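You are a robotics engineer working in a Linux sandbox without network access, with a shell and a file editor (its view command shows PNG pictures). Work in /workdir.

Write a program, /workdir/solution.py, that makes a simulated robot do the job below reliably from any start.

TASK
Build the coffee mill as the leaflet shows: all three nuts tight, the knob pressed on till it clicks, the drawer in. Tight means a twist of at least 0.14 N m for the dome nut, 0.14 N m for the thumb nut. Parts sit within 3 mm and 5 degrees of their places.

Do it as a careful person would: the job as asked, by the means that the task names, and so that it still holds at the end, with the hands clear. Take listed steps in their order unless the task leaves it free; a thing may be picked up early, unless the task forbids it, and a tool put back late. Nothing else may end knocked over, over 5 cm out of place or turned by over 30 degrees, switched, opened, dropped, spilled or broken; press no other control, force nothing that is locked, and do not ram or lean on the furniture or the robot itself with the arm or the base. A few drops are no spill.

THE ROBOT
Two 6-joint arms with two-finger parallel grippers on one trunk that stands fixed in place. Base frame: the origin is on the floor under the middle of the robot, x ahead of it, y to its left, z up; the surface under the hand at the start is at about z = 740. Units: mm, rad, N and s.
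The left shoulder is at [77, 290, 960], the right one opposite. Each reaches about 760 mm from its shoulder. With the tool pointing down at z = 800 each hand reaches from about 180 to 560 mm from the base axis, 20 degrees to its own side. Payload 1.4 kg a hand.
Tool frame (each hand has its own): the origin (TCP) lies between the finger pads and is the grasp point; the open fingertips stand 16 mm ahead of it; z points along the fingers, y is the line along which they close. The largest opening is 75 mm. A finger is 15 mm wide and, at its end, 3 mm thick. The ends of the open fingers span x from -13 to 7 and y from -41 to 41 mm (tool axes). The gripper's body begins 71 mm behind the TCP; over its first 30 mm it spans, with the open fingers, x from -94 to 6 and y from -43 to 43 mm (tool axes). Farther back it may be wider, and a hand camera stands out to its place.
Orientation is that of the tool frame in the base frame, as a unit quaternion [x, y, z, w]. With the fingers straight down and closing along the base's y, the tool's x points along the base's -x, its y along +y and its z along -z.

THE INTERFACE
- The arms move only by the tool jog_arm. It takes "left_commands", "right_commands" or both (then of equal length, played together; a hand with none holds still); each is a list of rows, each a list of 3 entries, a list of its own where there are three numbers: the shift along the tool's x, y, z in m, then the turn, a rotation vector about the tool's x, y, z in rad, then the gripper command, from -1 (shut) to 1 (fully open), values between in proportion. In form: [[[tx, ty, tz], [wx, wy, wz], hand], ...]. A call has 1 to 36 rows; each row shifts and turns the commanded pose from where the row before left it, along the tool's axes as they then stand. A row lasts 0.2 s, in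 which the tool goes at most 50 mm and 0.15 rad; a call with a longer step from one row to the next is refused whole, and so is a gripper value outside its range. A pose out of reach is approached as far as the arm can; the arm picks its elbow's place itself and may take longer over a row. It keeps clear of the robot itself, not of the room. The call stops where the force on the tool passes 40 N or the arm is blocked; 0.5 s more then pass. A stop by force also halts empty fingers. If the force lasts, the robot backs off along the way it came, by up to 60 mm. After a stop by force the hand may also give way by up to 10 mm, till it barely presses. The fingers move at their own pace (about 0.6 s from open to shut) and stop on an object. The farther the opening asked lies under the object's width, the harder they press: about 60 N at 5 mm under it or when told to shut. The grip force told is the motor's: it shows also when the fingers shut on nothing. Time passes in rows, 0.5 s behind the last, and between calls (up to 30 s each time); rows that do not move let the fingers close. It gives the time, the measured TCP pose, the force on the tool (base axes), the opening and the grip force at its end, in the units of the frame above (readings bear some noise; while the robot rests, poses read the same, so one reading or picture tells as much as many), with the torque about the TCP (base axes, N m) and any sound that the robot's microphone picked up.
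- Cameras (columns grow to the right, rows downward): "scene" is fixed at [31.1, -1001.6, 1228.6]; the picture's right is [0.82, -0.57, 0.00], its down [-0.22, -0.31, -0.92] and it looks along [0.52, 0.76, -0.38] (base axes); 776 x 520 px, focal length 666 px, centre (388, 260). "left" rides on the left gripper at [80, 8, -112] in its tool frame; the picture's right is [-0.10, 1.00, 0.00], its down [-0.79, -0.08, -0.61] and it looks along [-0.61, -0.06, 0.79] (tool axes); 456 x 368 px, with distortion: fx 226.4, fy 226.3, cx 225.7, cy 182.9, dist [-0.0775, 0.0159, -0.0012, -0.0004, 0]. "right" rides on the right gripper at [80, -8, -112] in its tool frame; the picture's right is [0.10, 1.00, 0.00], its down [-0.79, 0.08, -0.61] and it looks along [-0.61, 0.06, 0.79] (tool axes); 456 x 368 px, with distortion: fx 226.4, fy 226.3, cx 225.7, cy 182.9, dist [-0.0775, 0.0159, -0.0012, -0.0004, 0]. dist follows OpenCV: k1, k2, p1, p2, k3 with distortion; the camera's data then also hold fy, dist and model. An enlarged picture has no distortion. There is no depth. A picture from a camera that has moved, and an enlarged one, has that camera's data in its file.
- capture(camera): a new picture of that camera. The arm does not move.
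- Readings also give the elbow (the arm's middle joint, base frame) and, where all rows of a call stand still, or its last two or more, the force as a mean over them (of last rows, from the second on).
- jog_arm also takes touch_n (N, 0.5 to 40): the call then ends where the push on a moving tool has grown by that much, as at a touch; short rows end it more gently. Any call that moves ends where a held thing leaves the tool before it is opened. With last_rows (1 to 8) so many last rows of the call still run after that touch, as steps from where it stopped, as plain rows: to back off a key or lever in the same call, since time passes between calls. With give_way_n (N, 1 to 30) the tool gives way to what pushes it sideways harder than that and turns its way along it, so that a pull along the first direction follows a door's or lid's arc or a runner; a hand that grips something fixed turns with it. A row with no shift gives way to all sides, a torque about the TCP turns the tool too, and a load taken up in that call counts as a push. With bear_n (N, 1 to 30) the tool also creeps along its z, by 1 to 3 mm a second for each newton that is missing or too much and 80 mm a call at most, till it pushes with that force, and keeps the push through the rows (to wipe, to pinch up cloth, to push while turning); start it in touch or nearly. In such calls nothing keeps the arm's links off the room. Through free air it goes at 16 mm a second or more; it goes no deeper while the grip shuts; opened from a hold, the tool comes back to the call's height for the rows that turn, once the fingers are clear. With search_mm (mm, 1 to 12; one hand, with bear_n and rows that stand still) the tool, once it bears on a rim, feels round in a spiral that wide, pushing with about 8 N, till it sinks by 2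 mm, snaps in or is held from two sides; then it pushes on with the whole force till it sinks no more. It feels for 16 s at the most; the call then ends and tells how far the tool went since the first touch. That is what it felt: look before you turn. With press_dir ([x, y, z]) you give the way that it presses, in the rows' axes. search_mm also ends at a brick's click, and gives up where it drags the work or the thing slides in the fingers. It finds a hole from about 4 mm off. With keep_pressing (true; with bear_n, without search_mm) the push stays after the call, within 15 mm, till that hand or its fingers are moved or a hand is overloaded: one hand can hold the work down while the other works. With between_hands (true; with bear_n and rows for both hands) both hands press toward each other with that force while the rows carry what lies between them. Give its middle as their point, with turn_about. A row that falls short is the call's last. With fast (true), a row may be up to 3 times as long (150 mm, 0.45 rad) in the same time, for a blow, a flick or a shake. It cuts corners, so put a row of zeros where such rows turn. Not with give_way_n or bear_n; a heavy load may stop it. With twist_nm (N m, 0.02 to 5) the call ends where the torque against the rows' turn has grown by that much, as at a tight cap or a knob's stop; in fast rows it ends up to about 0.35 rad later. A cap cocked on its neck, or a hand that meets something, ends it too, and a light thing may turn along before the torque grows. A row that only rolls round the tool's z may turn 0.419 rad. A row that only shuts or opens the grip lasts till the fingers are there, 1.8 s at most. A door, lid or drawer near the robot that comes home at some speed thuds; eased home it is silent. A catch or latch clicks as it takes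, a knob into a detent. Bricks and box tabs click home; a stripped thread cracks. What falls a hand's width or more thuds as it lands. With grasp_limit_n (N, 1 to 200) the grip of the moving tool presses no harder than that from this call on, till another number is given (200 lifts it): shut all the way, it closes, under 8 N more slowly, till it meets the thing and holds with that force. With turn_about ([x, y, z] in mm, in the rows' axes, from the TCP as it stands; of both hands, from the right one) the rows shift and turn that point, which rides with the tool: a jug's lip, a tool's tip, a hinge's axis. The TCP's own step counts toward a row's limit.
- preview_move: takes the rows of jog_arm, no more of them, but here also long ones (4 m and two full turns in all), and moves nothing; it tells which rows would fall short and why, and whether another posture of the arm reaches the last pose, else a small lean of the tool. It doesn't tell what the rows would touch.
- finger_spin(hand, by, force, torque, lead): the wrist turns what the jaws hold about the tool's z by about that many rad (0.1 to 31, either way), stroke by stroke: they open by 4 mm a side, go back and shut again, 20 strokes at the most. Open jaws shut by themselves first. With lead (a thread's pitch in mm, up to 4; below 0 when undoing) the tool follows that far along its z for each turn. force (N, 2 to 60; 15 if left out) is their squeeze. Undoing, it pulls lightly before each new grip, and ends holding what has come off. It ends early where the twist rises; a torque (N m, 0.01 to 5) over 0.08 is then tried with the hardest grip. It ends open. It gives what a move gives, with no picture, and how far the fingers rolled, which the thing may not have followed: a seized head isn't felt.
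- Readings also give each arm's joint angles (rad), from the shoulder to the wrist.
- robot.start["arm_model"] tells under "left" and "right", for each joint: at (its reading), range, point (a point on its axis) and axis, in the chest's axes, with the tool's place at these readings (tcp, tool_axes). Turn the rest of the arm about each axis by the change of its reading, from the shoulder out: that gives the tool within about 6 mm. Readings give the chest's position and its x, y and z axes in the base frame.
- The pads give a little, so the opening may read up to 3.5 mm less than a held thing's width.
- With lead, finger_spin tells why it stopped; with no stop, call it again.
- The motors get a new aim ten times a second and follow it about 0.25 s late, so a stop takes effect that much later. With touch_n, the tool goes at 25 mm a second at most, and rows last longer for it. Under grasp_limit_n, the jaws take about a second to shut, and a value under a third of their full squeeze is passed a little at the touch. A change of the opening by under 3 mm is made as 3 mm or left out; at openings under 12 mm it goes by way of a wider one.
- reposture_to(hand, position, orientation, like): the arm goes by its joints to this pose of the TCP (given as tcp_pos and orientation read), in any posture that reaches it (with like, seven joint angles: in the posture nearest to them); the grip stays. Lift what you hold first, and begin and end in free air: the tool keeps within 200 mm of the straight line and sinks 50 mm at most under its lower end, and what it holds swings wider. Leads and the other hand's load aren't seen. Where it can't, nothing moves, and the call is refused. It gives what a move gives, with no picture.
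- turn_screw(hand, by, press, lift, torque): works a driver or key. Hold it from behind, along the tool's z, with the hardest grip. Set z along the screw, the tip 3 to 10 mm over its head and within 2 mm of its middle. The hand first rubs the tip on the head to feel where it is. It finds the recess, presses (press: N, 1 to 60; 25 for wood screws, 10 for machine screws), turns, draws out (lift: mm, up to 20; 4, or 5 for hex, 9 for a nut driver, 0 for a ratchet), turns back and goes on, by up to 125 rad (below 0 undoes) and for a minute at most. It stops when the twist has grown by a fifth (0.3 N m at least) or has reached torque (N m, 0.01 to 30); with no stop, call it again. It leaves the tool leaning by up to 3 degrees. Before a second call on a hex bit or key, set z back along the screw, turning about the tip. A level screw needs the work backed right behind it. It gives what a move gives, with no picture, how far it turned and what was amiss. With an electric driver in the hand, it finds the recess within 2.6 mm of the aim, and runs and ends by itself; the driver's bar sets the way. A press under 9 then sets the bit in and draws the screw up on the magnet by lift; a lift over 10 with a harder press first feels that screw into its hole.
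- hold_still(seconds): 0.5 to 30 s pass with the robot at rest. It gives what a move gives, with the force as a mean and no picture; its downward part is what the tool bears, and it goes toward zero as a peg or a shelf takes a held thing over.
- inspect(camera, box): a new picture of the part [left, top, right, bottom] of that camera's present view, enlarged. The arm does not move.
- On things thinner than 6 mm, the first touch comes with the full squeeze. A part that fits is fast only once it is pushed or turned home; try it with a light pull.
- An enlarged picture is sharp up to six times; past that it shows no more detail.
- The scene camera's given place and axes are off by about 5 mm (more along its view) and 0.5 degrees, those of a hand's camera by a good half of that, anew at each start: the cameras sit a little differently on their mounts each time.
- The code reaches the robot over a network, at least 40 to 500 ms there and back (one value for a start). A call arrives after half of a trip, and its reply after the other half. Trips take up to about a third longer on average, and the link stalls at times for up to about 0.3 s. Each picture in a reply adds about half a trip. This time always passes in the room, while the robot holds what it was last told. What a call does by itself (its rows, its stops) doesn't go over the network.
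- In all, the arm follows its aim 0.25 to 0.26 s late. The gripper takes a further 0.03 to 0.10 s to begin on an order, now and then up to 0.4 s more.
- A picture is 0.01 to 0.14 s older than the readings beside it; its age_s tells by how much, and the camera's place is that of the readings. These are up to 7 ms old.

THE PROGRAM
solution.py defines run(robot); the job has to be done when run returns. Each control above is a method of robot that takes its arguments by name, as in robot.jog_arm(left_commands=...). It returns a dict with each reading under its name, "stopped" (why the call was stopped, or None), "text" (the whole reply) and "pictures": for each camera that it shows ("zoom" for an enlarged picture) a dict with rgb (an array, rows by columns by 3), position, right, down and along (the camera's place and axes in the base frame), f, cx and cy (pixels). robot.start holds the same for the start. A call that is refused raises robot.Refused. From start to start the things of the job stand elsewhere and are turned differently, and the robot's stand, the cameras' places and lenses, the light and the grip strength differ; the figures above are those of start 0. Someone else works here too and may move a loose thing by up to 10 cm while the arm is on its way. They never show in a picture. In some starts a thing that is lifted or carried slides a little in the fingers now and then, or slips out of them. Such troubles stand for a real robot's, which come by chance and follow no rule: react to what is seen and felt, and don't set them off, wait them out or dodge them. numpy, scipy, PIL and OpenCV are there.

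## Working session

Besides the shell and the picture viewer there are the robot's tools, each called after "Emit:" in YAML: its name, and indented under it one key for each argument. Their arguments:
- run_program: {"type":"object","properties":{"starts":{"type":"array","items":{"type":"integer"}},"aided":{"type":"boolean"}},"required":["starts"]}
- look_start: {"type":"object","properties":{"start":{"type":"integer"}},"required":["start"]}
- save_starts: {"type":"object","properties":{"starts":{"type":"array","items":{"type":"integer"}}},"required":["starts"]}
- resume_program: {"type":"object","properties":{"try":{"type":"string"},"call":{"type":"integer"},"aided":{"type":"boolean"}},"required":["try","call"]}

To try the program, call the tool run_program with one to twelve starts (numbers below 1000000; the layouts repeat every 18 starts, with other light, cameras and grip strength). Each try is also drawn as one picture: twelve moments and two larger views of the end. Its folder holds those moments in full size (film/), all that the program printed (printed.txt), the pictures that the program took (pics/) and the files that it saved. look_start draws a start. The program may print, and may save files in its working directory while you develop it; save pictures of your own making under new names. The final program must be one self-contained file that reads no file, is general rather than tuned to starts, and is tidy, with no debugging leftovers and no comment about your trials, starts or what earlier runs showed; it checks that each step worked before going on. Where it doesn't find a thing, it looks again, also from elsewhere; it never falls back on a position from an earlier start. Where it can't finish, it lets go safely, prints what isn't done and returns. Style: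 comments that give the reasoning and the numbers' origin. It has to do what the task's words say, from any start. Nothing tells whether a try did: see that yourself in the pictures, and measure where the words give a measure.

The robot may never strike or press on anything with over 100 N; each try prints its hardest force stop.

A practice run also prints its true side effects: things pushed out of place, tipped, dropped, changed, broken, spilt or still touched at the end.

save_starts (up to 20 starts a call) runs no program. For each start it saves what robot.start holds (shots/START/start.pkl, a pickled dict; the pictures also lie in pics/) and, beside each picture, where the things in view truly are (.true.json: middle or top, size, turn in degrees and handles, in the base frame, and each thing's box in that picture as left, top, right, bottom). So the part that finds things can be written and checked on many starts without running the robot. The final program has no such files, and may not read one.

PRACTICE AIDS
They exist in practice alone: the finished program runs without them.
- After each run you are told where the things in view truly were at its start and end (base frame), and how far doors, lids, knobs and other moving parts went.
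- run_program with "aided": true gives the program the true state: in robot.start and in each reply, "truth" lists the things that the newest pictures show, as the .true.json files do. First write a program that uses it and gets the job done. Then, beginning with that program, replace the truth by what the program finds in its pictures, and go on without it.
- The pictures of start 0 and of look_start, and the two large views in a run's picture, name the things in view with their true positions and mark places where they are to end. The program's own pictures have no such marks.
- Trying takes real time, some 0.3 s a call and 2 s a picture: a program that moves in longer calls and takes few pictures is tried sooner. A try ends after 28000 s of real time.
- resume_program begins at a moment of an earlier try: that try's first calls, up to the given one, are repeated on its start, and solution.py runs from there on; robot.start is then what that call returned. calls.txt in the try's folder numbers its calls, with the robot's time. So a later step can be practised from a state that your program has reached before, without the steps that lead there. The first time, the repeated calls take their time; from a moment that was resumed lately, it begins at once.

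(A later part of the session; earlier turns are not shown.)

```bash
cd /workdir; cat src/40_eyes.py src/50_plan.py
```

```text
# ---------------------------------------------------------------------------------------------
# Looking
# ---------------------------------------------------------------------------------------------

class Eyes:
    """Takes pictures and puts them into the table's frame."""

    def __init__(self, robot):
        self.robot = robot
        self.map = TableMap()
        self.scene = View(robot.start["pictures"]["scene"])
        self.area = self.map.coarse[12:92:2, 16:-16:2].reshape(-1, 3)      # within the arms' reach
        self.mounted = set()        # the arms whose camera's place has been measured

    def enlarged(self, camera, wide, points, margin=0.0, most=6.0):
        """An enlarged picture round the points, from a camera that hasn't moved since wide."""
        pixels = wide.project(np.reshape(points, (-1, 3)))
        middle = (pixels.min(0) + pixels.max(0)) / 2
        size = np.ptp(pixels, axis=0) + 2 * margin * wide.scale_at(np.mean(points, 0))
        half = wide.size * np.clip((size / wide.size).max(), 1 / most, 1) / 2
        middle = np.clip(middle, half, wide.size - half)
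        box = [int(round(v)) for v in (*(middle - half), *(middle + half))]
        view = View(self.robot.inspect(camera=camera, box=box)["pictures"]["zoom"])
        view.T = wide.T @ inv(wide.given) @ view.given
        if wide.blind.any():
            grid = np.stack(np.meshgrid(*(np.arange(0, n + 3, 4) for n in view.size)), -1)
            covered = sample(wide.blind.astype(np.float32),
                             wide.project(view.eye + 100 * view.rays(grid)))
            view.blind = cv2.warpAffine(covered, np.array([[4.0, 0, 0], [0, 4.0, 0]]),
                                        tuple(map(int, view.size))) > 0.5
        return view

    def hidden_by(self, body):
        """The share of the table that the body hides from the scene camera."""
        return body.hides(np.eye(4), self.area, self.scene.eye).mean()

    def scene_tiles(self, bodies):
        """Enlarged pictures of all of the table that the scene camera sees past the bodies."""
        self.scene.blind[:] = False
        for body in bodies:
            self.scene.cover(body, np.eye(4))
        area = self.area[self.scene.shows(self.scene.project(self.area), 0)]
        pixels = self.scene.project(area)
        cell = np.floor(3 * (pixels - pixels.min(0)) / (np.ptp(pixels, axis=0) + 1)) @ [1, 3]
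        return [self.enlarged("scene", self.scene, area[cell == k], 25, 3.5)
                for k in range(9) if np.sum(cell == k) > 20]

    def capture(self, arm):
        view = View(self.robot.capture(camera=arm.side)["pictures"][arm.side])
        self.place(view, arm, arm.T)
        return view

    @staticmethod
    def place(view, arm, tool):
        view.T, view.blind[:] = tool @ arm.mount, False
        view.cover(gripper(round(arm.width)), tool)

    def look(self, arm):
        """A picture from the hand, which also refreshes the knowledge of the hand's true pose."""
        view = self.capture(arm)
        covariance = self.map.locate(view, 6)
        if covariance is None:
            covariance = self.map.locate(view, 25)
        view.located = covariance is not None
        if view.located:
            if arm.held is None:    # a load bends the arm, and that must not be learnt
                self.teach(arm, view, arm.q, arm.slack, covariance)
            arm.bias = arm.bias + change_between(arm.T, view.T @ inv(arm.mount))
        return view

    @staticmethod
    def teach(arm, view, q, slack, covariance):
        tool = view.T @ inv(arm.mount)
        carry = np.hstack([np.eye(6)[:, :3], lever(np.eye(3), view.eye, tool[:3, 3])])
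        arm.drift.learn(q, slack, change_between(arm.chain.forward(q), tool),
                        carry @ covariance @ carry.T)

    def find_mount(self, arm):
        """Measure where the camera sits on the hand, by where it sees the open fingers."""
        wide = self.capture(arm)
        wide.T, wide.blind[:] = arm.mount, False
        view = self.enlarged(arm.side, wide, [[0, 45, 10], [0, -45, 10]], 10)
        T, borne = fit(fingertips(arm.width), np.eye(4), [view], 3 * np.eye(6)[:, :3], 9)
        if borne > 0.75:
            arm.mount = inv(T) @ arm.mount
            self.mounted.add(arm)

    def calibrate(self, tiles, shots):
        """Find the true poses of the scene camera and of the shots (arm, view, angles, slack).

        Every two pictures must agree on the table's grain. That leaves the shift, turn and scale
        of the whole open, and these follow from the arms' readings."""
        for arm, view, q, slack in shots:
            self.place(view, arm, nudged(arm.chain.forward(q), arm.drift.error(q, slack)))
        views = [self.scene] + [view for _, view, _, _ in shots]
        mounts = [np.eye(4)] + [arm.mount for arm, *_ in shots]
        guesses = [view.T @ inv(mount) for view, mount in zip(views, mounts)]
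        doubts = [np.diag(np.square([6.0] * 3 + [0.009] * 3))]     # of the scene camera, as told
        for arm, group in groupby(shots, lambda shot: shot[0]):
            _, _, qs, slacks = zip(*group)
            doubts.append(arm.drift.covariance(
                np.array(qs), [arm.drift.features(*state)[1] for state in zip(qs, slacks)]))
        prior = np.linalg.inv(block_diag(*doubts))
        errors = np.zeros((len(views), 6))

        def camera(k, change=0):
            return nudged(guesses[k], errors[k] + change) @ mounts[k]

        for search in (60, 8):
            grains = [self.map.blend(tiles)[0]] + [self.map.grain_of(view)[0] for view in views[1:]]
            pairs = []
            for i, j in combinations(range(len(views)), 2):
                in_j, in_i = self.map.match(grains[j], grains[i], search)
                if len(in_i) >= 8:
                    pairs.append((i, j, views[i].project(in_i), views[j].project(in_j)))
            for tolerance in np.geomspace(search, search / 14, 5):
                H, pull = prior.copy(), prior @ errors.ravel()
                for i, j, in_i, in_j in pairs:
                    miss, J = slopes(lambda d: views[j].project(
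                        views[i].on_level(in_i, T=camera(i, d[:6])), camera(j, d[6:])) - in_j,
                        np.tile(POSE_STEPS, 2))
                    index = np.r_[6 * i:6 * i + 6, 6 * j:6 * j + 6]
                    square, side = normal_equations(miss, J, tolerance)
                    H[np.ix_(index, index)] += square
                    pull[index] += side
                errors -= np.linalg.solve(H, pull).reshape(-1, 6)
            for k, view in enumerate(views):
                view.T = camera(k)
            for tile in tiles:
                tile.T = self.scene.T @ inv(self.scene.given) @ tile.given
        self.map.survey(tiles + views[1:])
        for arm, view, q, slack in shots:
            covariance = self.map.locate(view, 4)
            if covariance is not None:
                self.teach(arm, view, q, slack, covariance)


# ---------------------------------------------------------------------------------------------
# Things, grasps, and room to move
# ---------------------------------------------------------------------------------------------

class Thing:
    seat = None                     # its pose on the box, once it lies on that
    home = False                    # whether it was seen to sit as it should
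    fallen = False                  # then it may lie any way up

    def __init__(self, name, T=None):
        self.name, self.T = name, T
        self.mistakes = []          # where it was thought to be, but a closer look didn't show it
        self.tried = []             # the arms and grasps that have failed to take it

    @property
    def shape(self):
        return SHAPES[self.name]

    @property
    def middle(self):
        return apply(self.T, self.shape.middle)

    @property
    def upset(self):
        """The entry of UPSET for the way it lies, if it has to be turned over."""
        return next((entry for entry in UPSET.get(self.name, []) if any(entry[0])
                     and resting(self.name, entry[0])[2, :3] @ self.T[2, :3] > 0.99), None)

    def lay(self, turn=None, yaw=0.0):
        """Its pose if it lay on the table where it is, turned on by yaw."""
        return upright(*self.middle[:2], TABLE, yaw_of(self.T) + yaw) @ resting(self.name, turn)


LYING = {"spindle": 95, "knob": 76}     # these rest on their sides, tipped by so many degrees
# How else a part may come to rest after a fall, as a turn in degrees; and a place where it can be
# pinched along that turn's axis, with its width there.
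UPSET = {"ring burr": [((tilt, 0, 0), (0, 0, 22.3), 54) for tilt in (69.5, 180)],
         "thumb nut": [((90, 0, 0), (0, 0, 6), 21.5)],
         "sleeve": [((90, 0, 0), (0, 0, 6), 17.8)],
         "setting ring": [((90, 0, 0), (0, 0, 4), 34)],
         "crank": [((90, 0, 0), (*PIN, 18), 5.8), ((-90, 0, 0), (*PIN, 18), 5.8),
                   ((0, -170, 0), (30, 0, 4), 12)],
         "dome nut": [((tilt, 0, 0), (0, 0, 6), 21.5) for tilt in (90, 124)],
         "knob": [((tilt, 0, 0), (0, 0, 28), 30) for tilt in (0, 180)]}
ALIKE = {"box": 1, "hopper": 2, "crank": 1, "drawer": 1}        # turns that look the same; else round
WEIGHT = {"box": 7.5, "hopper": 2.5, "ring burr": 1.4, "spindle": 0.9, "lid": 1.0, "drawer": 0.8,
          "crank": 0.6, "setting ring": 0.45, "thumb nut": 0.3, "dome nut": 0.35}   # N, as the arm feels them


@lru_cache(maxsize=None)
def resting(name, turn=None):
    """A part's pose on the plane z = 0, with its middle over the origin; as usual, or so turned."""
    shape, R = SHAPES[name], rot(np.radians(turn or (LYING.get(name, 0), 0, 0)))
    return pose([*-(R @ shape.middle)[:2], -(shape.corners @ R.T)[:, 2].min(initial=0)], R)


def is_round(name, T):
    """Whether a part at T looks the same from all sides."""
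    return name not in ALIKE and abs(T[2, 2]) > 0.95


def turns(count):
    return np.array([pose(R=rot(EZ * 2 * np.pi * k / count)) for k in range(count)])


def beside(lane, points):
    """How far points lie outside of what the box sweeps on its way through the poses; below 0 inside."""
    out = np.abs((points[..., :2] - lane[:, None, :2, 3]) @ lane[:, :2, :2]) - 74
    return (norm(np.maximum(out, 0)) + np.minimum(out.max(-1), 0)).min(0)


def crowding(lane, points, margin):
    """How far the box on its way comes into a margin round the points, unless it starts that near."""
    return max((np.minimum(margin, beside(lane[:1], points) - 1) - beside(lane, points)).max(), 0)


def lane_to(start, via, site):
    """Poses for the box, some 12 mm apart: through the places via to the site, and there a turn."""
    stops = np.array([(*place[:2], yaw_of(start)) for place in (start[:3, 3], *via, site[:3, 3])])
    stops = np.vstack([stops, stops[-1] + wrap(yaw_of(site) - yaw_of(start)) * EZ])
    steps = [np.linspace(a, b, int(norm((b - a) * [1, 1, 120]) / 12), endpoint=False)
             for a, b in zip(stops, stops[1:])]
    return np.array([upright(x, y, TABLE, yaw) for x, y, yaw in np.vstack([*steps, stops[-1]])])


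class Grasp:
    """A hold on a resting part, round the vertical through a point of the part.

    The fingers reach down to the height low, and lean towards the heading (in degrees)."""

    def __init__(self, name, point, low, towards, lean, width, spare=9.0, cost=0.0, turn=None, roll=0):
        rest, towards, lean = resting(name, turn), np.radians(towards), np.radians(lean)
        R = hand_axes(towards, lean)
        # This point of the pads has the most pad round it; the finger's corner lies deeper.
        pad = np.array([2 * np.sin(lean), 0, TIP - 3])
        deeper = (6 - abs(pad[0])) * abs(np.sin(lean)) + 3 * np.cos(lean)
        self.T = inv(rest) @ pose([*apply(rest, point)[:2], low + deeper] - R @ pad, R @ rot(EZ * np.radians(roll)))
        self.name, self.width, self.cost = name, width, cost
        self.opening = min(round(width + 2 * spare), Arm.OPEN)


def round_grasps(name, low, width, leans=(0, 15, 30, 40, 47), spare=9.0):
    return [Grasp(name, (0, 0, 0), low, 0, lean, width, spare, abs(lean) / 30) for lean in leans]


AXIS = (0, 0, 0)
GRASPS = {
    # One finger in the hole and one outside: the box is too wide for the jaws.
    "box": [Grasp("box", 46.5 * heading(np.radians(side)), TOP - 9, side + way, lean, 53.7,
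                  cost=lean / 45)
            for side in (0, 90, 180, 270) for way in (90, -90) for lean in (0, 15, 30, 40, 48)],
    # Slanting towards the lower end, so that the hand slants from above once the part is upright.
    "spindle": [Grasp("spindle", (0, 0, 98), 1.5, towards, lean, 9.8, cost=abs(lean - 42) / 30)
                for towards, leans in ((90, (0, 20, 35, 45)), (-90, (0, 20, 35, 45))) for lean in leans],
    "knob": [Grasp("knob", (0, 0, 28), 7, towards, lean, 30, cost=abs(lean - 42) / 30)
             for towards, leans in ((-90, (0, 20, 35, 45)), (90, (0, 20, 35, 45))) for lean in leans],
    "ring burr": round_grasps("ring burr", 26.5, 39.2, (-15, 0, 20, 35, 45, 53)),
    "hopper": [Grasp("hopper", AXIS, 49, towards, lean, 20.2, cost=lean / 45)
               for towards in range(0, 180, 30) for lean in (0, 15, 30, 45, 55, 62)],
    "thumb nut": round_grasps("thumb nut", 3.5, 21.5, spare=7),
    "lid": round_grasps("lid", 5, 31),
    "sleeve": round_grasps("sleeve", 2, 17.8),
    "setting ring": round_grasps("setting ring", 1.5, 34),
    "dome nut": round_grasps("dome nut", 3.2, 21.5, spare=7),
    "crank": [Grasp("crank", (30, 0, 0), 1.2, towards, lean, 12, cost=lean / 45)
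              for towards in (0, 180) for lean in (0, 15, 30, 45)],
    # By one of the walls; the front one is taken beside its knob.
    "drawer": [Grasp("drawer", (x, y, 0), 23, towards + way, lean, width, 7, cost=lean / 45)
               for x, y, towards, width in [(24, -2.2, 0, 11.6), (-24, -2.2, 0, 11.6), (47.6, 45, 90, 4),
                                            (-47.6, 45, 90, 4), (0, DEPTH - 1.8, 0, 4)]
               for way in (0, 180) for lean in (0, 15, 30, 45)],
}


# For what lies too far out for those, and only to bring it nearer. The spindle is taken askew,
# and swings into line as the fingers close.
ROUGH = {
    "spindle": [Grasp("spindle", (0, 0, z), low, towards + askew, lean, width, 13, 3 + abs(askew) / 20)
                for z, low, width, leans in ((11, 9, 27, (40, 47, 50)), (11, 11.5, 27, (45, 48, 51)),
                                             (45, 4, 10, (40, 47)), (112, 1.5, 10, (40, 47)))
                for towards in (90, -90) for askew in range(-45, 46, 15) for lean in leans],
    "crank": [Grasp("crank", (*PIN, 0), 11, towards, lean, 5.8, cost=3)
              for towards in range(0, 360, 30) for lean in (30, 40, 50)],
    "knob": [Grasp("knob", (0, 0, 28), 7, towards + askew, 45, 30, 12, 3 + abs(askew) / 20)
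             for towards in (90, -90) for askew in range(-75, 91, 15)],
    "hopper": [Grasp("hopper", AXIS, 51, towards, 67, 20.2, cost=3) for towards in range(0, 180, 30)]
    + [Grasp("hopper", -39 * heading(np.radians(towards)), 33, towards, lean, 9, cost=6, roll=90)     # by the near rim
       for towards in range(0, 180, 15) for lean in (50, 60)],
    # The flatter the hand, the higher it has to take hold, or its camera would meet the table.
    **{name: [Grasp(name, AXIS, low, 0, lean, width, cost=3)] for name, low, lean, width in [
        ("ring burr", 28.5, 57.5, 39.2), ("thumb nut", 6.5, 50, 21.5), ("lid", 11.8, 52, 31),
        ("sleeve", 6.5, 50, 17.8), ("setting ring", 3, 48, 34), ("dome nut", 5, 49, 21.5)]},
}


class Bench:
    """What stands on the table, and where the hands can go between it."""

    ROOMY = 10.0                    # mm; more room than this makes nothing safer

    def __init__(self, arms):
        self.arms = arms
        self.things = []

    def named(self, name):
        return [thing for thing in self.things if thing.name == name]

    def room(self, shape, T, but=()):
        return min([shape.gap(T, thing.shape, thing.T) for thing in self.things if thing not in but]
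                   + [TRUNK.gap(np.eye(4), shape, T)])

    def solids(self, but=(), looking=None, whole=True):
        """The things and the hands, but for the one that is looking, as (shape, pose)."""
        return ([(thing.shape, thing.T) for thing in self.things if thing not in but]
                + [(gripper(round(arm.width), whole), arm.T) for arm in self.arms if arm is not looking])

    def headroom(self, arm, tools):
        """The least room round a hand and its load at each pose, also over the table."""
        others = self.solids([arm.held], arm)
        for tool in tools:
            bodies = [(gripper(round(arm.opening), True), tool)]
            if arm.held:
                bodies.append((arm.held.shape, tool @ arm.hold))
            yield min(min(apply(T, shape.knots)[:, 2].min() - TABLE, TRUNK.gap(np.eye(4), shape, T),
                          self.arm_room(arm, tool), *(shape.gap(T, *other) for other in others))
                      for shape, T in bodies)

    def arm_room(self, arm, tool):
        """Between the mill and the forearm and wrist, which are about 70 mm thick."""
        points = arm.bones(arm.chain.solve(tool))[1:3].reshape(-1, 3)
        points = points[points[:, 2] < TABLE + 290]
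        return min([np.inf] + [thing.shape.distance(thing.T, points).min() - 35 for thing in self.things
                               if len(points) and (thing.seat is not None or thing.name == "box")])

    def apart(self, arm, q):
        """How near the middle lines of the two arms come, but for those of the two hands.

        At 140 to 175 mm the robot holds an arm back, whichever way it is to go."""
        other = self.arms[arm is self.arms[0]]
        gaps = norm(arm.bones(q)[:, :, None, None] - other.bones(other.q))
        return min(gaps[:2].min(), gaps[:, :, :2].min())

    @staticmethod
    def exits(arm, q):
        """Ways up from some joint angles, each as its cost and stations: by raising the shoulder,
        if need be after going straight up or straight back."""
        T = arm.true_pose(q)
        for shift in (0 * EZ, 50 * EZ, 130 * EZ, -80 * T[:3, 2]):
            tools = [shifted(T, part * shift) for part in (0.5, 1) if shift.any()]
            if all(map(arm.reaches, tools)):
                stations = [q, *map(arm.angles, tools)]
                for lift in (0, 0.06, 0.14, 0.25, 0.45, 0.75):
                    if lift == 0 or stations[-1][1] - lift > -0.65:
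                        yield lift + norm(shift) / 150, stations + [stations[-1] - np.eye(6)[1] * lift]

    def route(self, arm, goal, wanted):
        """Joint stations to the goal, with the wanted room round the hand and its load."""
        ends = [arm.true_pose(q) for q in (arm.q, goal)]
        rooms = list(self.headroom(arm, ends))
        apart = min(180, self.apart(arm, arm.q) - 3, self.apart(arm, goal) - 3)

        @lru_cache(maxsize=None)
        def fine(*q):       # only near its ends may the way be as narrow as they are
            tool = arm.true_pose(np.array(q))
            need = [room - 2 + max(norm((tool - end)[:3, 3]) - 25, 0) / 6 for room, end in zip(rooms, ends)]
            return next(self.headroom(arm, [tool])) >= min(wanted, *need) and self.apart(arm, np.array(q)) > apart

        def free(stations):     # tested at about every 25 mm that the hand goes
            return all(fine(*q) for a, b in zip(stations, stations[1:]) for q in np.linspace(
                a, b, int(norm((b - a) * [450, 450, 400, 250, 180, 100]) / 25) + 2)[1:])

        pairs = product(self.exits(arm, arm.q), self.exits(arm, goal))
        for (_, out), (_, back) in sorted(pairs, key=lambda pair: pair[0][0] + pair[1][0]):
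            if free(out) and free(back) and free([out[-1], back[-1]]):
                return out[1:] + back[::-1]
        return None

    def holds(self, arm, thing, places, grasps, approach):
        """For each grasp that works on the thing at one of the places: its cost and that place.

        The hand has to reach the part there, and also after the shift approach."""
        tools = places[None] @ np.array([grasp.T for grasp in grasps])[:, None]
        before = tools + (pose(approach) - np.eye(4))
        margins = np.minimum(*(arm.chain.margin(arm.chain.solve(T)) for T in (tools, before)))
        # The readings are off by a few degrees, so the joints should have that much to spare.
        costs = np.where(margins > (0 if grasps[0] in ROUGH.get(thing.name, []) else 0.07),
                         0.1 / np.clip(margins, 0.03, 0.35), np.inf)
        costs += 0.1 * np.abs(np.nan_to_num(arm.chain.solve(tools)[..., 5]))
        if places[..., 2, 3].min(initial=np.inf) > TABLE + 40:      # on the mill, the other hand wants to watch
            away = unit((tools[..., :3, 3] - arm.chain.base * [1, -1, 1]) * [1, 1, 0])
            costs += 5 * np.maximum(np.sum(tools[..., :3, 2] * away, -1) - 0.3, 0)
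        found = {}
        for grasp, row, poses in zip(grasps, costs, tools):
            hand = gripper(grasp.opening, True)
            best = (np.inf, None)
            for k in np.argsort(row):
                if row[k] >= best[0]:
                    break
                corners = apply(poses[k], hand.knots)[:, 2] - TABLE
                if corners.min() < -1 or corners[hand.knots[:, 2] < -40].min() < 6:
                    continue
                way = [shifted(poses[k], part * approach) for part in (0, 0.3, 1)]
                room = min(self.arm_room(arm, way[0]), *(self.room(hand, T, [thing]) for T in way))
                if room > 1.5 and arm.reaches(way[0]) and arm.reaches(way[-1]):
                    roofed = self.room(hand, shifted(way[-1], 70 * EZ), [thing]) < 0
                    best = min(best, (row[k] + max(self.ROOMY / room - 1, 0) / 2 + roofed, places[k]), key=first)
            if best[1] is not None:
                found[grasp] = best
        return found
```

```bash
cd /workdir; cat src/60_hands.py
```

```text
# ---------------------------------------------------------------------------------------------
# Handling things
# ---------------------------------------------------------------------------------------------

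PARK = np.array([-1.3, 0.1, 1.6, 1.4, 1.57, 0])     # an arm swung out to its side
SURVEY = np.array([(-0.8, 0.05, 1.7, 1.45, 1.57, 0.2), (-0.6, 0.65, 1.1, 1.25, 1.45, 0.6),
                   (0, 0.75, 0.95, 1.25, 1.7, -0.5), (0.45, 0.7, 1.0, 1.25, 1.57, 0.2),
                   (0.9, 0.25, 1.6, 1.4, 1.4, 0.4), (0.3, 0.0, 1.75, 1.45, 1.7, -0.6),
                   (0, 0.3, 1.5, 1.35, 1.85, -1.65), (0, -0.15, 1.8, 1.3, 1.4, 0.05),
                   (0.1, 0.4, 1.4, 1.35, 1.57, 1.4)])
SEEN = 0.25                         # of its outline; where a thing is, 0.35 to 0.9 is borne out, else up to 0.15
STANDING = np.diag([6, 6, 0, 0, 0, 0.08])[:, [0, 1, 5]]     # how a thing on the table may be off


class Hands:
    """Both arms, with the eyes that guide them."""

    HOVER = 40 * EZ                 # over a grasp, where the hand stops to look
    SWEEP = 135.0                   # mm round the TCP that a turning hand needs, and some to spare
    ELBOW_ROOM = 50.0               # mm beside the box, for the hand to take a thing there

    def __init__(self, robot):
        self.robot = robot
        self.lane = None                # the box's way to where the mill is built
        self.surveys = 0
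        self.stock = [Thing(name) for name in INVENTORY]
        self.left, self.right = self.arms = [Arm(robot, side) for side in ("left", "right")]
        self.eyes = Eyes(robot)
        self.bench = Bench(self.arms)

    def survey(self):
        """Pictures of the whole table. The first survey also maps it, and calibrates by the map."""
        eyes, shots = self.eyes, []
        new = eyes.map.edges is None
        elsewhere = np.sin(2.4 * self.surveys) * np.array([0.2, 0, 0, 0, 0, 0.2])
        self.surveys += 1
        for arm in sorted(self.arms, key=lambda arm: -norm(arm.chain.base - eyes.scene.eye)):
            self.park(self.other(arm))
            arm.opening = Arm.OPEN
            stations = [q for q in SURVEY + elsewhere if min(self.bench.headroom(arm, [arm.true_pose(q)])) > 25]
            for q in stations:
                arm.bias = np.zeros(6)
                self.travel(arm, q)
                if new and arm not in eyes.mounted:
                    eyes.find_mount(arm)
                shots.append((arm, eyes.capture(arm) if new else eyes.look(arm), arm.q, arm.slack))
        # The arm nearer to the scene camera came last, and now gets out of its sight.
        self.travel(arm, min([PARK, *stations], key=lambda q: eyes.hidden_by(arm.body(q))))
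        tiles = eyes.scene_tiles([TRUNK] + [arm.body(arm.q) for arm in self.arms])
        if new:
            eyes.calibrate(tiles, shots)
        return tiles + [view for _, view, _, _ in shots]

    def take_stock(self):
        """Find all that lies on the table. What is fitted stays on the box, and the stand is screwed down."""
        finder, box, doubtful = Finder(self.eyes.map, self.survey()), self.stock[0], {}
        before, fitted = box.T, [thing for thing in self.stock if thing.seat is not None]
        for thing in [box] + fitted + [thing for thing in self.stock[1:] if thing not in fitted]:
            if thing in fitted:
                thing.T = box.T @ thing.seat
            elif thing.name != "stand" or thing.T is None:
                guesses = finder.find(thing)
                score, T = guesses[0] if guesses else (0, None)
                thing.T = T if score > 0.6 else None        # true parts score 0.5 to 1.5, false ones up to 0.6
                if score < 0.75 or thing.fallen:
                    doubtful[thing] = [T for _, T in guesses[:4]]
            if thing is box and fitted:
                box.T = before if box.T is None else max(box.T @ turns(4), key=lambda T: T[:, 0] @ before[:, 0])
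            if thing.T is not None:
                finder.explain(thing.shape, thing.T)
        self.bench.things = [thing for thing in self.stock if thing.T is not None]
        for thing, guesses in doubtful.items():
            if thing is not box:
                self.look_closer(thing, guesses)
                self.bench.things = [thing for thing in self.stock if thing.T is not None]
        self.note("stock", *[x for thing in self.stock for x in (thing.name, thing.T)])

    def look_closer(self, thing, guesses):
        """Settle by pictures from nearby at which of the guesses a thing lies, if at any."""
        results = [(0.3, None)]
        for T in guesses:
            found, thing.T = thing.T, T
            idle = max(self.arms, key=lambda arm: norm(arm.chain.base - thing.middle))
            self.park(idle)
            arm = self.bench.room(thing.shape, T, [thing]) > -5 and self.watch(idle, thing.middle, [thing], True)
            if arm:
                view = self.close_up(arm, self.eyes.look(arm), thing.middle + block(*[thing.shape.radius + 8] * 2, [0]))
                results.append(seek_thing(thing, [view], self.blockers(thing)))
                self.note("closer", thing, *results[-1], view)
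            elif found is T:
                results.append((0.4, T))
            if results[-1][0] > 0.45:
                break
        thing.T = max(results, key=first)[1]

    def other(self, arm):
        return self.right if arm is self.left else self.left

    # Moving

    def travel(self, arm, q):
        """Through free air; slowly with a part, so that it doesn't roll far if it slips."""
        for _ in range(2):
            wanted = 15 + 2 * arm.load      # the arm sags under a load
            stations = self.bench.route(arm, q, wanted) or self.bench.route(arm, q, wanted / 3)
            if stations is None:
                raise Trouble(f"the {arm.side} hand finds no free way")
            stopped = arm.follow(arm.sweep_to(stations, 0.35 if arm.held else 1), surely=True)
            self.carry(arm)
            if stopped != "out of reach":
                break
        if stopped:
            raise Trouble(f"the {arm.side} arm was stopped on its way ({stopped})")

    def go(self, arm, T):
        self.park(self.other(arm))
        arm.bias = np.zeros(6)
        self.travel(arm, arm.angles(T))

    def park(self, arm):
        """Swing an arm out of the way, unless its fingers are shut on something."""
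        if abs(arm.q[0] - PARK[0]) > 0.1 and not (arm.opening == 0 and arm.width > 1):
            arm.bias = np.zeros(6)
            self.travel(arm, PARK)

    def slide(self, arm, T, speed=60, **options):
        stopped = arm.follow(arm.line_to(T, speed), **options)
        self.carry(arm)
        return stopped

    def rise(self, arm, height):
        """Straight up as far as the arm gets, and on from there with the shoulder alone."""
        start = arm.T
        part = next((part for part in (1, 0.7, 0.4) if arm.reaches(shifted(start, part * height * EZ))), 0)
        if part:
            self.slide(arm, shifted(start, part * height * EZ), free=arm.held is None)
        if part < 1:
            rest = (1 - part) * height / arm.levers(arm.q, (0, 0, 0))[2, 1]
            arm.follow(arm.sweep_to([arm.q + np.eye(6)[1] * rest], 0.4))
            self.carry(arm)

    def carry(self, arm):
        thing = arm.held
        if thing:
            thing.T = arm.T @ arm.hold
            if arm.width < 0.3 * arm.gripped:
                arm.held, arm.load, thing.fallen = None, 0.0, True
                if thing.seat is None:
                    thing.T = thing.lay()
                raise Trouble(f"the {thing.name} has slipped out of the fingers")

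    def grip(self, arm, opening, **options):
        arm.opening = opening
        arm.play([arm.command] * 3, False, **options)
        arm.gripped = arm.width

    # Seeing

    def close_up(self, arm, wide, points):
        return self.eyes.enlarged(arm.side, wide, points, 8)

    def blockers(self, thing, part_of=None):
        """What may hide a thing."""
        return [(shape, T) for shape, T in self.bench.solids([thing, part_of], whole=False)
                if shape.distance(T, thing.middle) < 200]

    def refit(self, thing, views, freedom, reach, part_of=None, starts=None):
        """Correct a thing's pose by the views; gives the share of its outline that they bear out.

        Of several starts, the first is preferred a little."""
        blockers = self.blockers(thing, part_of)
        fits = [fit(thing.shape, start, views, freedom, reach, blockers) for start in starts or [thing.T]]
        T, borne = fits[np.argmax([borne - 0.02 * (k > 0) for k, (_, borne) in enumerate(fits)])]
        self.note("refit", thing, T, borne, views, blockers)
        if borne > SEEN:
            thing.T = T
        return borne

    def find_again(self, thing, views):
        """Seek a thing on the table within a few centimetres of where it should be."""
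        borne, T = seek_thing(thing, views, self.blockers(thing))
        self.note("refit", thing, T, borne, views, self.blockers(thing))
        if borne < SEEN:
            thing.mistakes.append(thing.middle)
            self.miss(thing)
        thing.T = T

    @staticmethod
    def miss(thing):
        if thing.seat is not None and not thing.home:
            thing.seat, thing.fallen = None, True
        raise Trouble(f"the {thing.name} is not where it should be")

    def note(self, *what):
        pass

    def watch(self, arm, point, but, near=False):
        """Bring the other hand's camera to where it sees the point across the first one's view,
        out of that hand's way unless it may come near. Gives the other arm, or None if it can't."""
        other = self.other(arm)
        other.opening = Arm.OPEN
        home = np.arctan2(*(other.chain.base - point)[1::-1])
        across = unit((apply(arm.T, arm.mount[:3, 3]) - point)[:2])
        probes = point + block(9, 9, (-6, 10))
        solids, options = self.bench.solids(but, other), []
        for swing, slope, distance in product(np.radians(range(-60, 61, 20)),
                                              np.radians((35, 45, 55) if near else (20, 30, 40)),
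                                              (240, 300, 390) if near else (270, 330, 390)):
            way = heading(home + swing)
            eye = point + distance * (way * np.cos(slope) + EZ * np.sin(slope))
            # So leaned, the camera looks straight at the point and has much table below it.
            R = hand_axes(home + swing + np.pi, np.radians(53) - slope)
            tool = pose(eye - R @ other.mount[:3, 3], R)
            aside = norm((apply(tool, gripper(Arm.OPEN).knots) - point)[:, :2]).min()
            q = other.chain.solve(tool)
            # The working arm may still move by some centimetres.
            if other.chain.margin(q) > 0.15 and (near or aside > self.SWEEP) and self.bench.apart(other, q) > 200:
                hidden = np.any([shape.hides(T, probes, eye) for shape, T in solids], 0).mean()
                if hidden < 0.8:
                    options.append((2 * hidden + (way[:2] @ across) ** 2 + abs(swing) / 4 + slope / 2
                                    + distance / 600, tool))
        for _, tool in sorted(options, key=first):
            other.bias = np.zeros(6)
            if min(self.bench.headroom(other, [tool])) > 25 and other.reaches(tool):
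                self.travel(other, other.angles(tool))
                return other
        self.note("no watcher", len(options))
        return None

    # Picking up and putting down

    def options(self, thing, places, approach, arms, grasps):
        return {(arm, grasp): (cost + grasp.cost / 2 + thing.tried.count((arm, grasp)) / 3, place)
                for arm in arms if grasps
                for grasp, (cost, place) in self.bench.holds(arm, thing, places, grasps, approach).items()}

    def picks(self, thing):
        places = thing.T @ turns(ALIKE.get(thing.name, 24))
        return (self.options(thing, places, self.HOVER, self.arms, GRASPS[thing.name])
                or self.options(thing, places, self.HOVER, self.arms, ROUGH.get(thing.name, [])))

    def serving(self, thing, offers, places, most=16):
        """The cheapest few of each arm's offered grasps, as far as they work at one of the places too."""
        found = {}
        for arm in self.arms:
            grasps = sorted((g for a, g in offers if a is arm), key=lambda g: offers[arm, g][0])
            found |= self.options(thing, places, self.HOVER, [arm], grasps[:most])
        return found

    @staticmethod
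    def best(picks, drops):
        """The cheapest grasp that serves at both ends: cost, arm, grasp, and the two places."""
        return min(((picks[key][0] + drops[key][0], *key, picks[key][1], drops[key][1])
                    for key in picks if key in drops), key=lambda way: way[0], default=None)

    def spots(self, thing):
        """Free places on the table for a thing, the handiest for the left arm first."""
        grid = self.eyes.map.coarse[::4, ::4].reshape(-1, 3)
        size = norm(apply(resting(thing.name), thing.shape.knots)[:, :2]).max()
        reach = norm((grid - self.left.chain.base)[:, :2])
        cost = np.abs(reach - 380) + 0.15 * norm(grid - thing.middle)
        rim = self.eyes.map.inside(grid) - 0.6 * size
        cost += np.where(rim < 25, np.inf, np.maximum(70 - rim, 0))
        for other in self.bench.things:
            if other is not thing:
                room = other.shape.distance(other.T, grid + [0, 0, 8]) - size
                cost += np.where(room < 10, np.inf, 2 * np.maximum(45 - room, 0))
        cost[beside(self.lane, grid) < size + 25] = np.inf
        cost[beside(self.lane[-1:], grid) < size + self.ELBOW_ROOM] = np.inf
        return grid[[k for k in np.argsort(cost) if cost[k] < np.inf]]

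    def relay(self, thing, picks, drops):
        """A way to set a thing down where it can be taken in one of the grasps that drops needs."""
        alike = turns(ALIKE.get(thing.name, 24))
        plain = is_round(thing.name, resting(thing.name))
        ways = []
        for count, spot in enumerate(self.spots(thing)[:400] if picks else []):
            for turn in turns(1 if plain else 12):
                places = pose(spot) @ turn @ resting(thing.name) @ alike
                there = self.best(picks, self.serving(thing, picks, places, 8))
                onward = there and self.best(self.serving(thing, drops, places, 8), drops)
                if onward and self.bench.room(thing.shape, places[0], [thing]) > 8:
                    ways.append((there[0] + onward[0], *there[1:]))
            if len(ways) >= (1 if count > 120 else 3 if plain else 8):
                break
        return min(ways, key=lambda way: way[0], default=None)

    def fetch(self, thing, goals, approach, arms, grasps=None):
        """Take a thing so that one of the arms can bring it to one of the goals; gives both."""
        grasps = grasps or GRASPS[thing.name]
        for _ in range(8):
            if thing.upset:
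                self.turn_over(thing)
                continue
            drops = self.options(thing, goals, approach, arms, grasps)
            picks = self.picks(thing)
            way = self.best(picks, drops)
            direct = way is not None
            # If no one move will do, it is at least laid where it offers a new and more upright grasp.
            way = way or self.relay(thing, picks, drops) or drops and self.relay(thing, picks, {
                (arm, grasp): (4 * (1 + (resting(thing.name) @ grasp.T)[2, 2]), None)
                for arm, grasp in product(self.arms, GRASPS[thing.name]) if (arm, grasp) not in picks})
            self.note("plan", thing, len(picks), len(drops), direct, way)
            if not way:
                raise Trouble(f"no grasp was found for the {thing.name}")
            _, arm, grasp, thing.T, goal = way
            if self.pick(arm, thing, grasp):
                if direct:
                    return arm, goal
                self.put_down(arm, goal)
        raise Trouble(f"the {thing.name} could not be picked up")

    def move_aside(self, thing):
        """Gives whether there was a way to do it."""
        if thing.upset:
            self.turn_over(thing)
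            return True
        picks = self.picks(thing)
        way = self.relay(thing, picks, {(self.left, g): (g.cost, None) for g in GRASPS[thing.name]})
        self.note("plan", thing, len(picks), 0, False, way)
        if way is not None:
            _, arm, grasp, thing.T, goal = way
            if self.pick(arm, thing, grasp):
                self.put_down(arm, goal)
        return way is not None

    def turn_over(self, thing):
        """Turn a fallen part as far towards upright as one grip allows; it tips the rest of the way."""
        name, (turn, point, width) = thing.name, thing.upset
        low = max(apply(resting(name, turn), point)[2] - 8, 1.5)
        grasps = [Grasp(name, point, low, way + 90 * bool(turn[0]), lean, width, 8, turn=turn)
                  for way in (0, 180) for lean in (-45, -35, -20, 0, 20, 35, 45, 55)]
        grasps = [grasp for grasp in grasps if gripper(round(width) + 3).gap(grasp.T, thing.shape, np.eye(4)) > 0]
        places = thing.T @ turns(24 if is_round(name, thing.T) else 1)
        picks = self.options(thing, places, self.HOVER, self.arms, grasps)
        spots = self.spots(thing)[:160:10]
        for part in (*np.arange(0, 0.65, 0.05), 1):         # at worst it is only laid down handier
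            tilted = turns(12) @ resting(name, tuple(part * np.array(turn)))
            places = np.vstack([pose(spot + 2 * EZ) @ tilted for spot in spots])
            way = self.best(picks, self.serving(thing, picks, places))
            if way:
                _, arm, grasp, thing.T, goal = way
                self.note("turning over", name, turn, part, arm.side, goal)
                if self.pick(arm, thing, grasp):
                    self.put_down(arm, goal)
                return
        raise Trouble(f"the {name} cannot be turned over")

    def take(self, arm, thing, grasp, hover=HOVER):
        """Close the fingers on a thing; gives whether they hold it as meant."""
        arm.opening, arm.grasp = grasp.opening, grasp
        planned = thing.T @ grasp.T
        thing.tried.append((arm, grasp))
        self.go(arm, shifted(planned, hover))
        self.find_again(thing, [self.close_up(arm, self.eyes.look(arm), apply(thing.T, thing.shape.knots))])
        tool = thing.T @ grasp.T
        if norm(change_between(planned, tool)[3:]) > 0.4:       # it lies otherwise than was thought
            return False
        self.slide(arm, shifted(tool, 14 * EZ))
        arm.settle(shifted(tool, 14 * EZ), 3)
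        self.slide(arm, tool, 25)
        arm.settle(tool, 1.3, (0, 0, TIP))
        self.grip(arm, 0)
        self.note("shut", arm, tool)
        rough = grasp in ROUGH.get(thing.name, [])
        excess = arm.width + 1.8 - grasp.width      # the pads give by about that much
        wider = 6.5 if rough or thing.name == "box" else 3
        if arm.width < 0.5 or not -max(wider, rough * grasp.width / 2) < excess < wider:
            self.grip(arm, grasp.opening)
            self.rise(arm, self.HOVER[2])
            return False
        thing.tried.pop()
        # The fingers have pushed it to their middle, and perhaps turned it.
        across, pads = arm.T[:3, 1], apply(arm.T, (0, 0, TIP - 3))
        thing.T = shifted(thing.T, across * (across @ (arm.T - tool)[:3, 3]))
        if thing.name == "spindle":
            askew = np.arcsin(across @ thing.T[:3, 2]) * np.sign(np.cross(across, thing.T[:3, 2])[2])
            thing.T = pose(pads, rot(EZ * askew)) @ shifted(thing.T, -pads)
        arm.held, arm.hold = thing, inv(arm.T) @ thing.T
        arm.load_point = apply(arm.hold, thing.shape.middle)
        return True

    def pick(self, arm, thing, grasp):
        if not self.take(arm, thing, grasp):
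            return False
        above, thing.seat, thing.home = shifted(arm.T, self.HOVER), None, False
        arm.bear(WEIGHT.get(thing.name, 0.1))
        self.rise(arm, self.HOVER[2])
        self.note("lifted", arm, above)
        if arm.reaches(above):
            arm.settle(above, 7, turn=0.06, tries=3)
        self.lift_off(arm)
        return True

    def lift_off(self, arm):
        """Raise a held thing straight up, if it is on the mill."""
        thing, box = arm.held, self.stock[0]
        if beside(box.T[None], thing.middle[None]) < 25:
            top = max(apply(other.T, other.shape.knots)[:, 2].max() for other in self.bench.things
                      if other is box or other.seat is not None)
            for _ in range(4):
                rest = top + 5 - apply(thing.T, thing.shape.knots)[:, 2].min()
                if rest < 0:
                    return
                self.rise(arm, min(rest + 10, 60))
            raise Trouble(f"the {thing.name} does not come off the mill")

    def check_hold(self, arm, views):
        """The pads centre a thing, but it may slide and pivot between them, and roll onto a facet."""
        self.carry(arm)
        thing, axes, pads = arm.held, arm.T[:3, :3], apply(arm.T, (0, 0, 11))
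        origin, axis = thing.T[:3, 3], thing.T[:3, 2]
        freedom = np.hstack([np.vstack([axes * [2, 0.4, 2], np.zeros((3, 3))]),
                             lever(axes.T, pads, origin) * [0.01, 0.03, 0.01],
                             lever([axis], origin, origin) * 0.02])
        starts = [pose(pads + slid * EZ, rot(pivot * axes[:, 1])) @ shifted(thing.T, -pads)
                  for slid, pivot in ((0, 0), (-4, 0), (0, 0.1), (0, -0.1))]
        if thing.name == "hopper":
            starts += [thing.T @ pose(R=rot(EZ * roll)) for roll in np.linspace(-0.22, 0.22, 12)]
        if self.refit(thing, views, freedom, 3, starts=starts) < SEEN:
            raise Trouble(f"the {thing.name} is not seen between the fingers")
        self.refit(thing, views, freedom, 1.5)
        arm.hold = inv(arm.T) @ thing.T

    def put_down(self, arm, goal):
        thing = arm.held
        # However it has turned in the fingers, the hand keeps the heading that was planned for it.
        askew = rotvec((goal @ arm.grasp.T @ arm.hold @ inv(goal))[:3, :3])[2]
        middle = apply(goal, thing.shape.middle)
        goal = pose(middle, rot(EZ * askew)) @ shifted(goal, -middle)
        self.go(arm, shifted(goal @ inv(arm.hold), self.HOVER))
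        self.eyes.look(arm)
        tool = goal @ inv(arm.hold)
        self.slide(arm, shifted(tool, 8 * EZ), free=False)
        arm.settle(shifted(tool, 8 * EZ), 3)
        self.slide(arm, shifted(tool, -1 * EZ), 20, free=False)
        self.note("down", arm, tool)
        self.release(arm)
        thing.T = shifted(goal, (thing.T - goal)[:3, 3] * [1, 1, 0])
        self.rise(arm, self.HOVER[2])
        self.find_again(thing, [self.eyes.look(arm)])

    def release(self, arm):
        arm.bear(0)
        self.carry(arm)
        self.grip(arm, arm.grasp.opening)
        arm.held = None

    def lay_down(self, arm):
        thing = arm.held
        self.lift_off(arm)
        for spot in self.spots(thing)[:120]:
            places = [T for T in pose(spot) @ turns(12) @ resting(thing.name)
                      if self.bench.room(thing.shape, T, [thing]) > 8]
            for _, goal in self.options(thing, np.reshape(places, (-1, 4, 4)), self.HOVER, [arm], [arm.grasp]).values():
                return self.put_down(arm, goal)
        raise Trouble(f"there is no room to lay the {thing.name} down")

    def let_go(self, arm):
        """Empty a hand and draw it back. What is fitted stays, and the rest goes onto the table."""
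        thing = arm.held
        if thing and thing.seat is None and thing.name != "box":
            where = inv(self.stock[0].T) @ thing.T
            # Drawn off the spindle, a part would take it along; let go of, it often slides home.
            if thing.name not in THREADED or norm(where[:2, 3]) > 8 or where[2, 3] > SPINDLE_TOP - 8 - THREADED[thing.name]:
                return self.lay_down(arm)
            thing.seat = where
        arm.held, arm.load, arm.opening = None, 0.0, max(arm.opening, min(arm.width + 14, Arm.OPEN))
        arm.play([arm.q] * 4, False)
        if min(self.bench.headroom(arm, [arm.T])) < 20:
            if arm.T[2, 2] > -0.65:     # a hand that reaches in from the side goes back the same way
                self.slide(arm, shifted(arm.T, -45 * arm.T[:3, 2]))
            self.rise(arm, 45)
```

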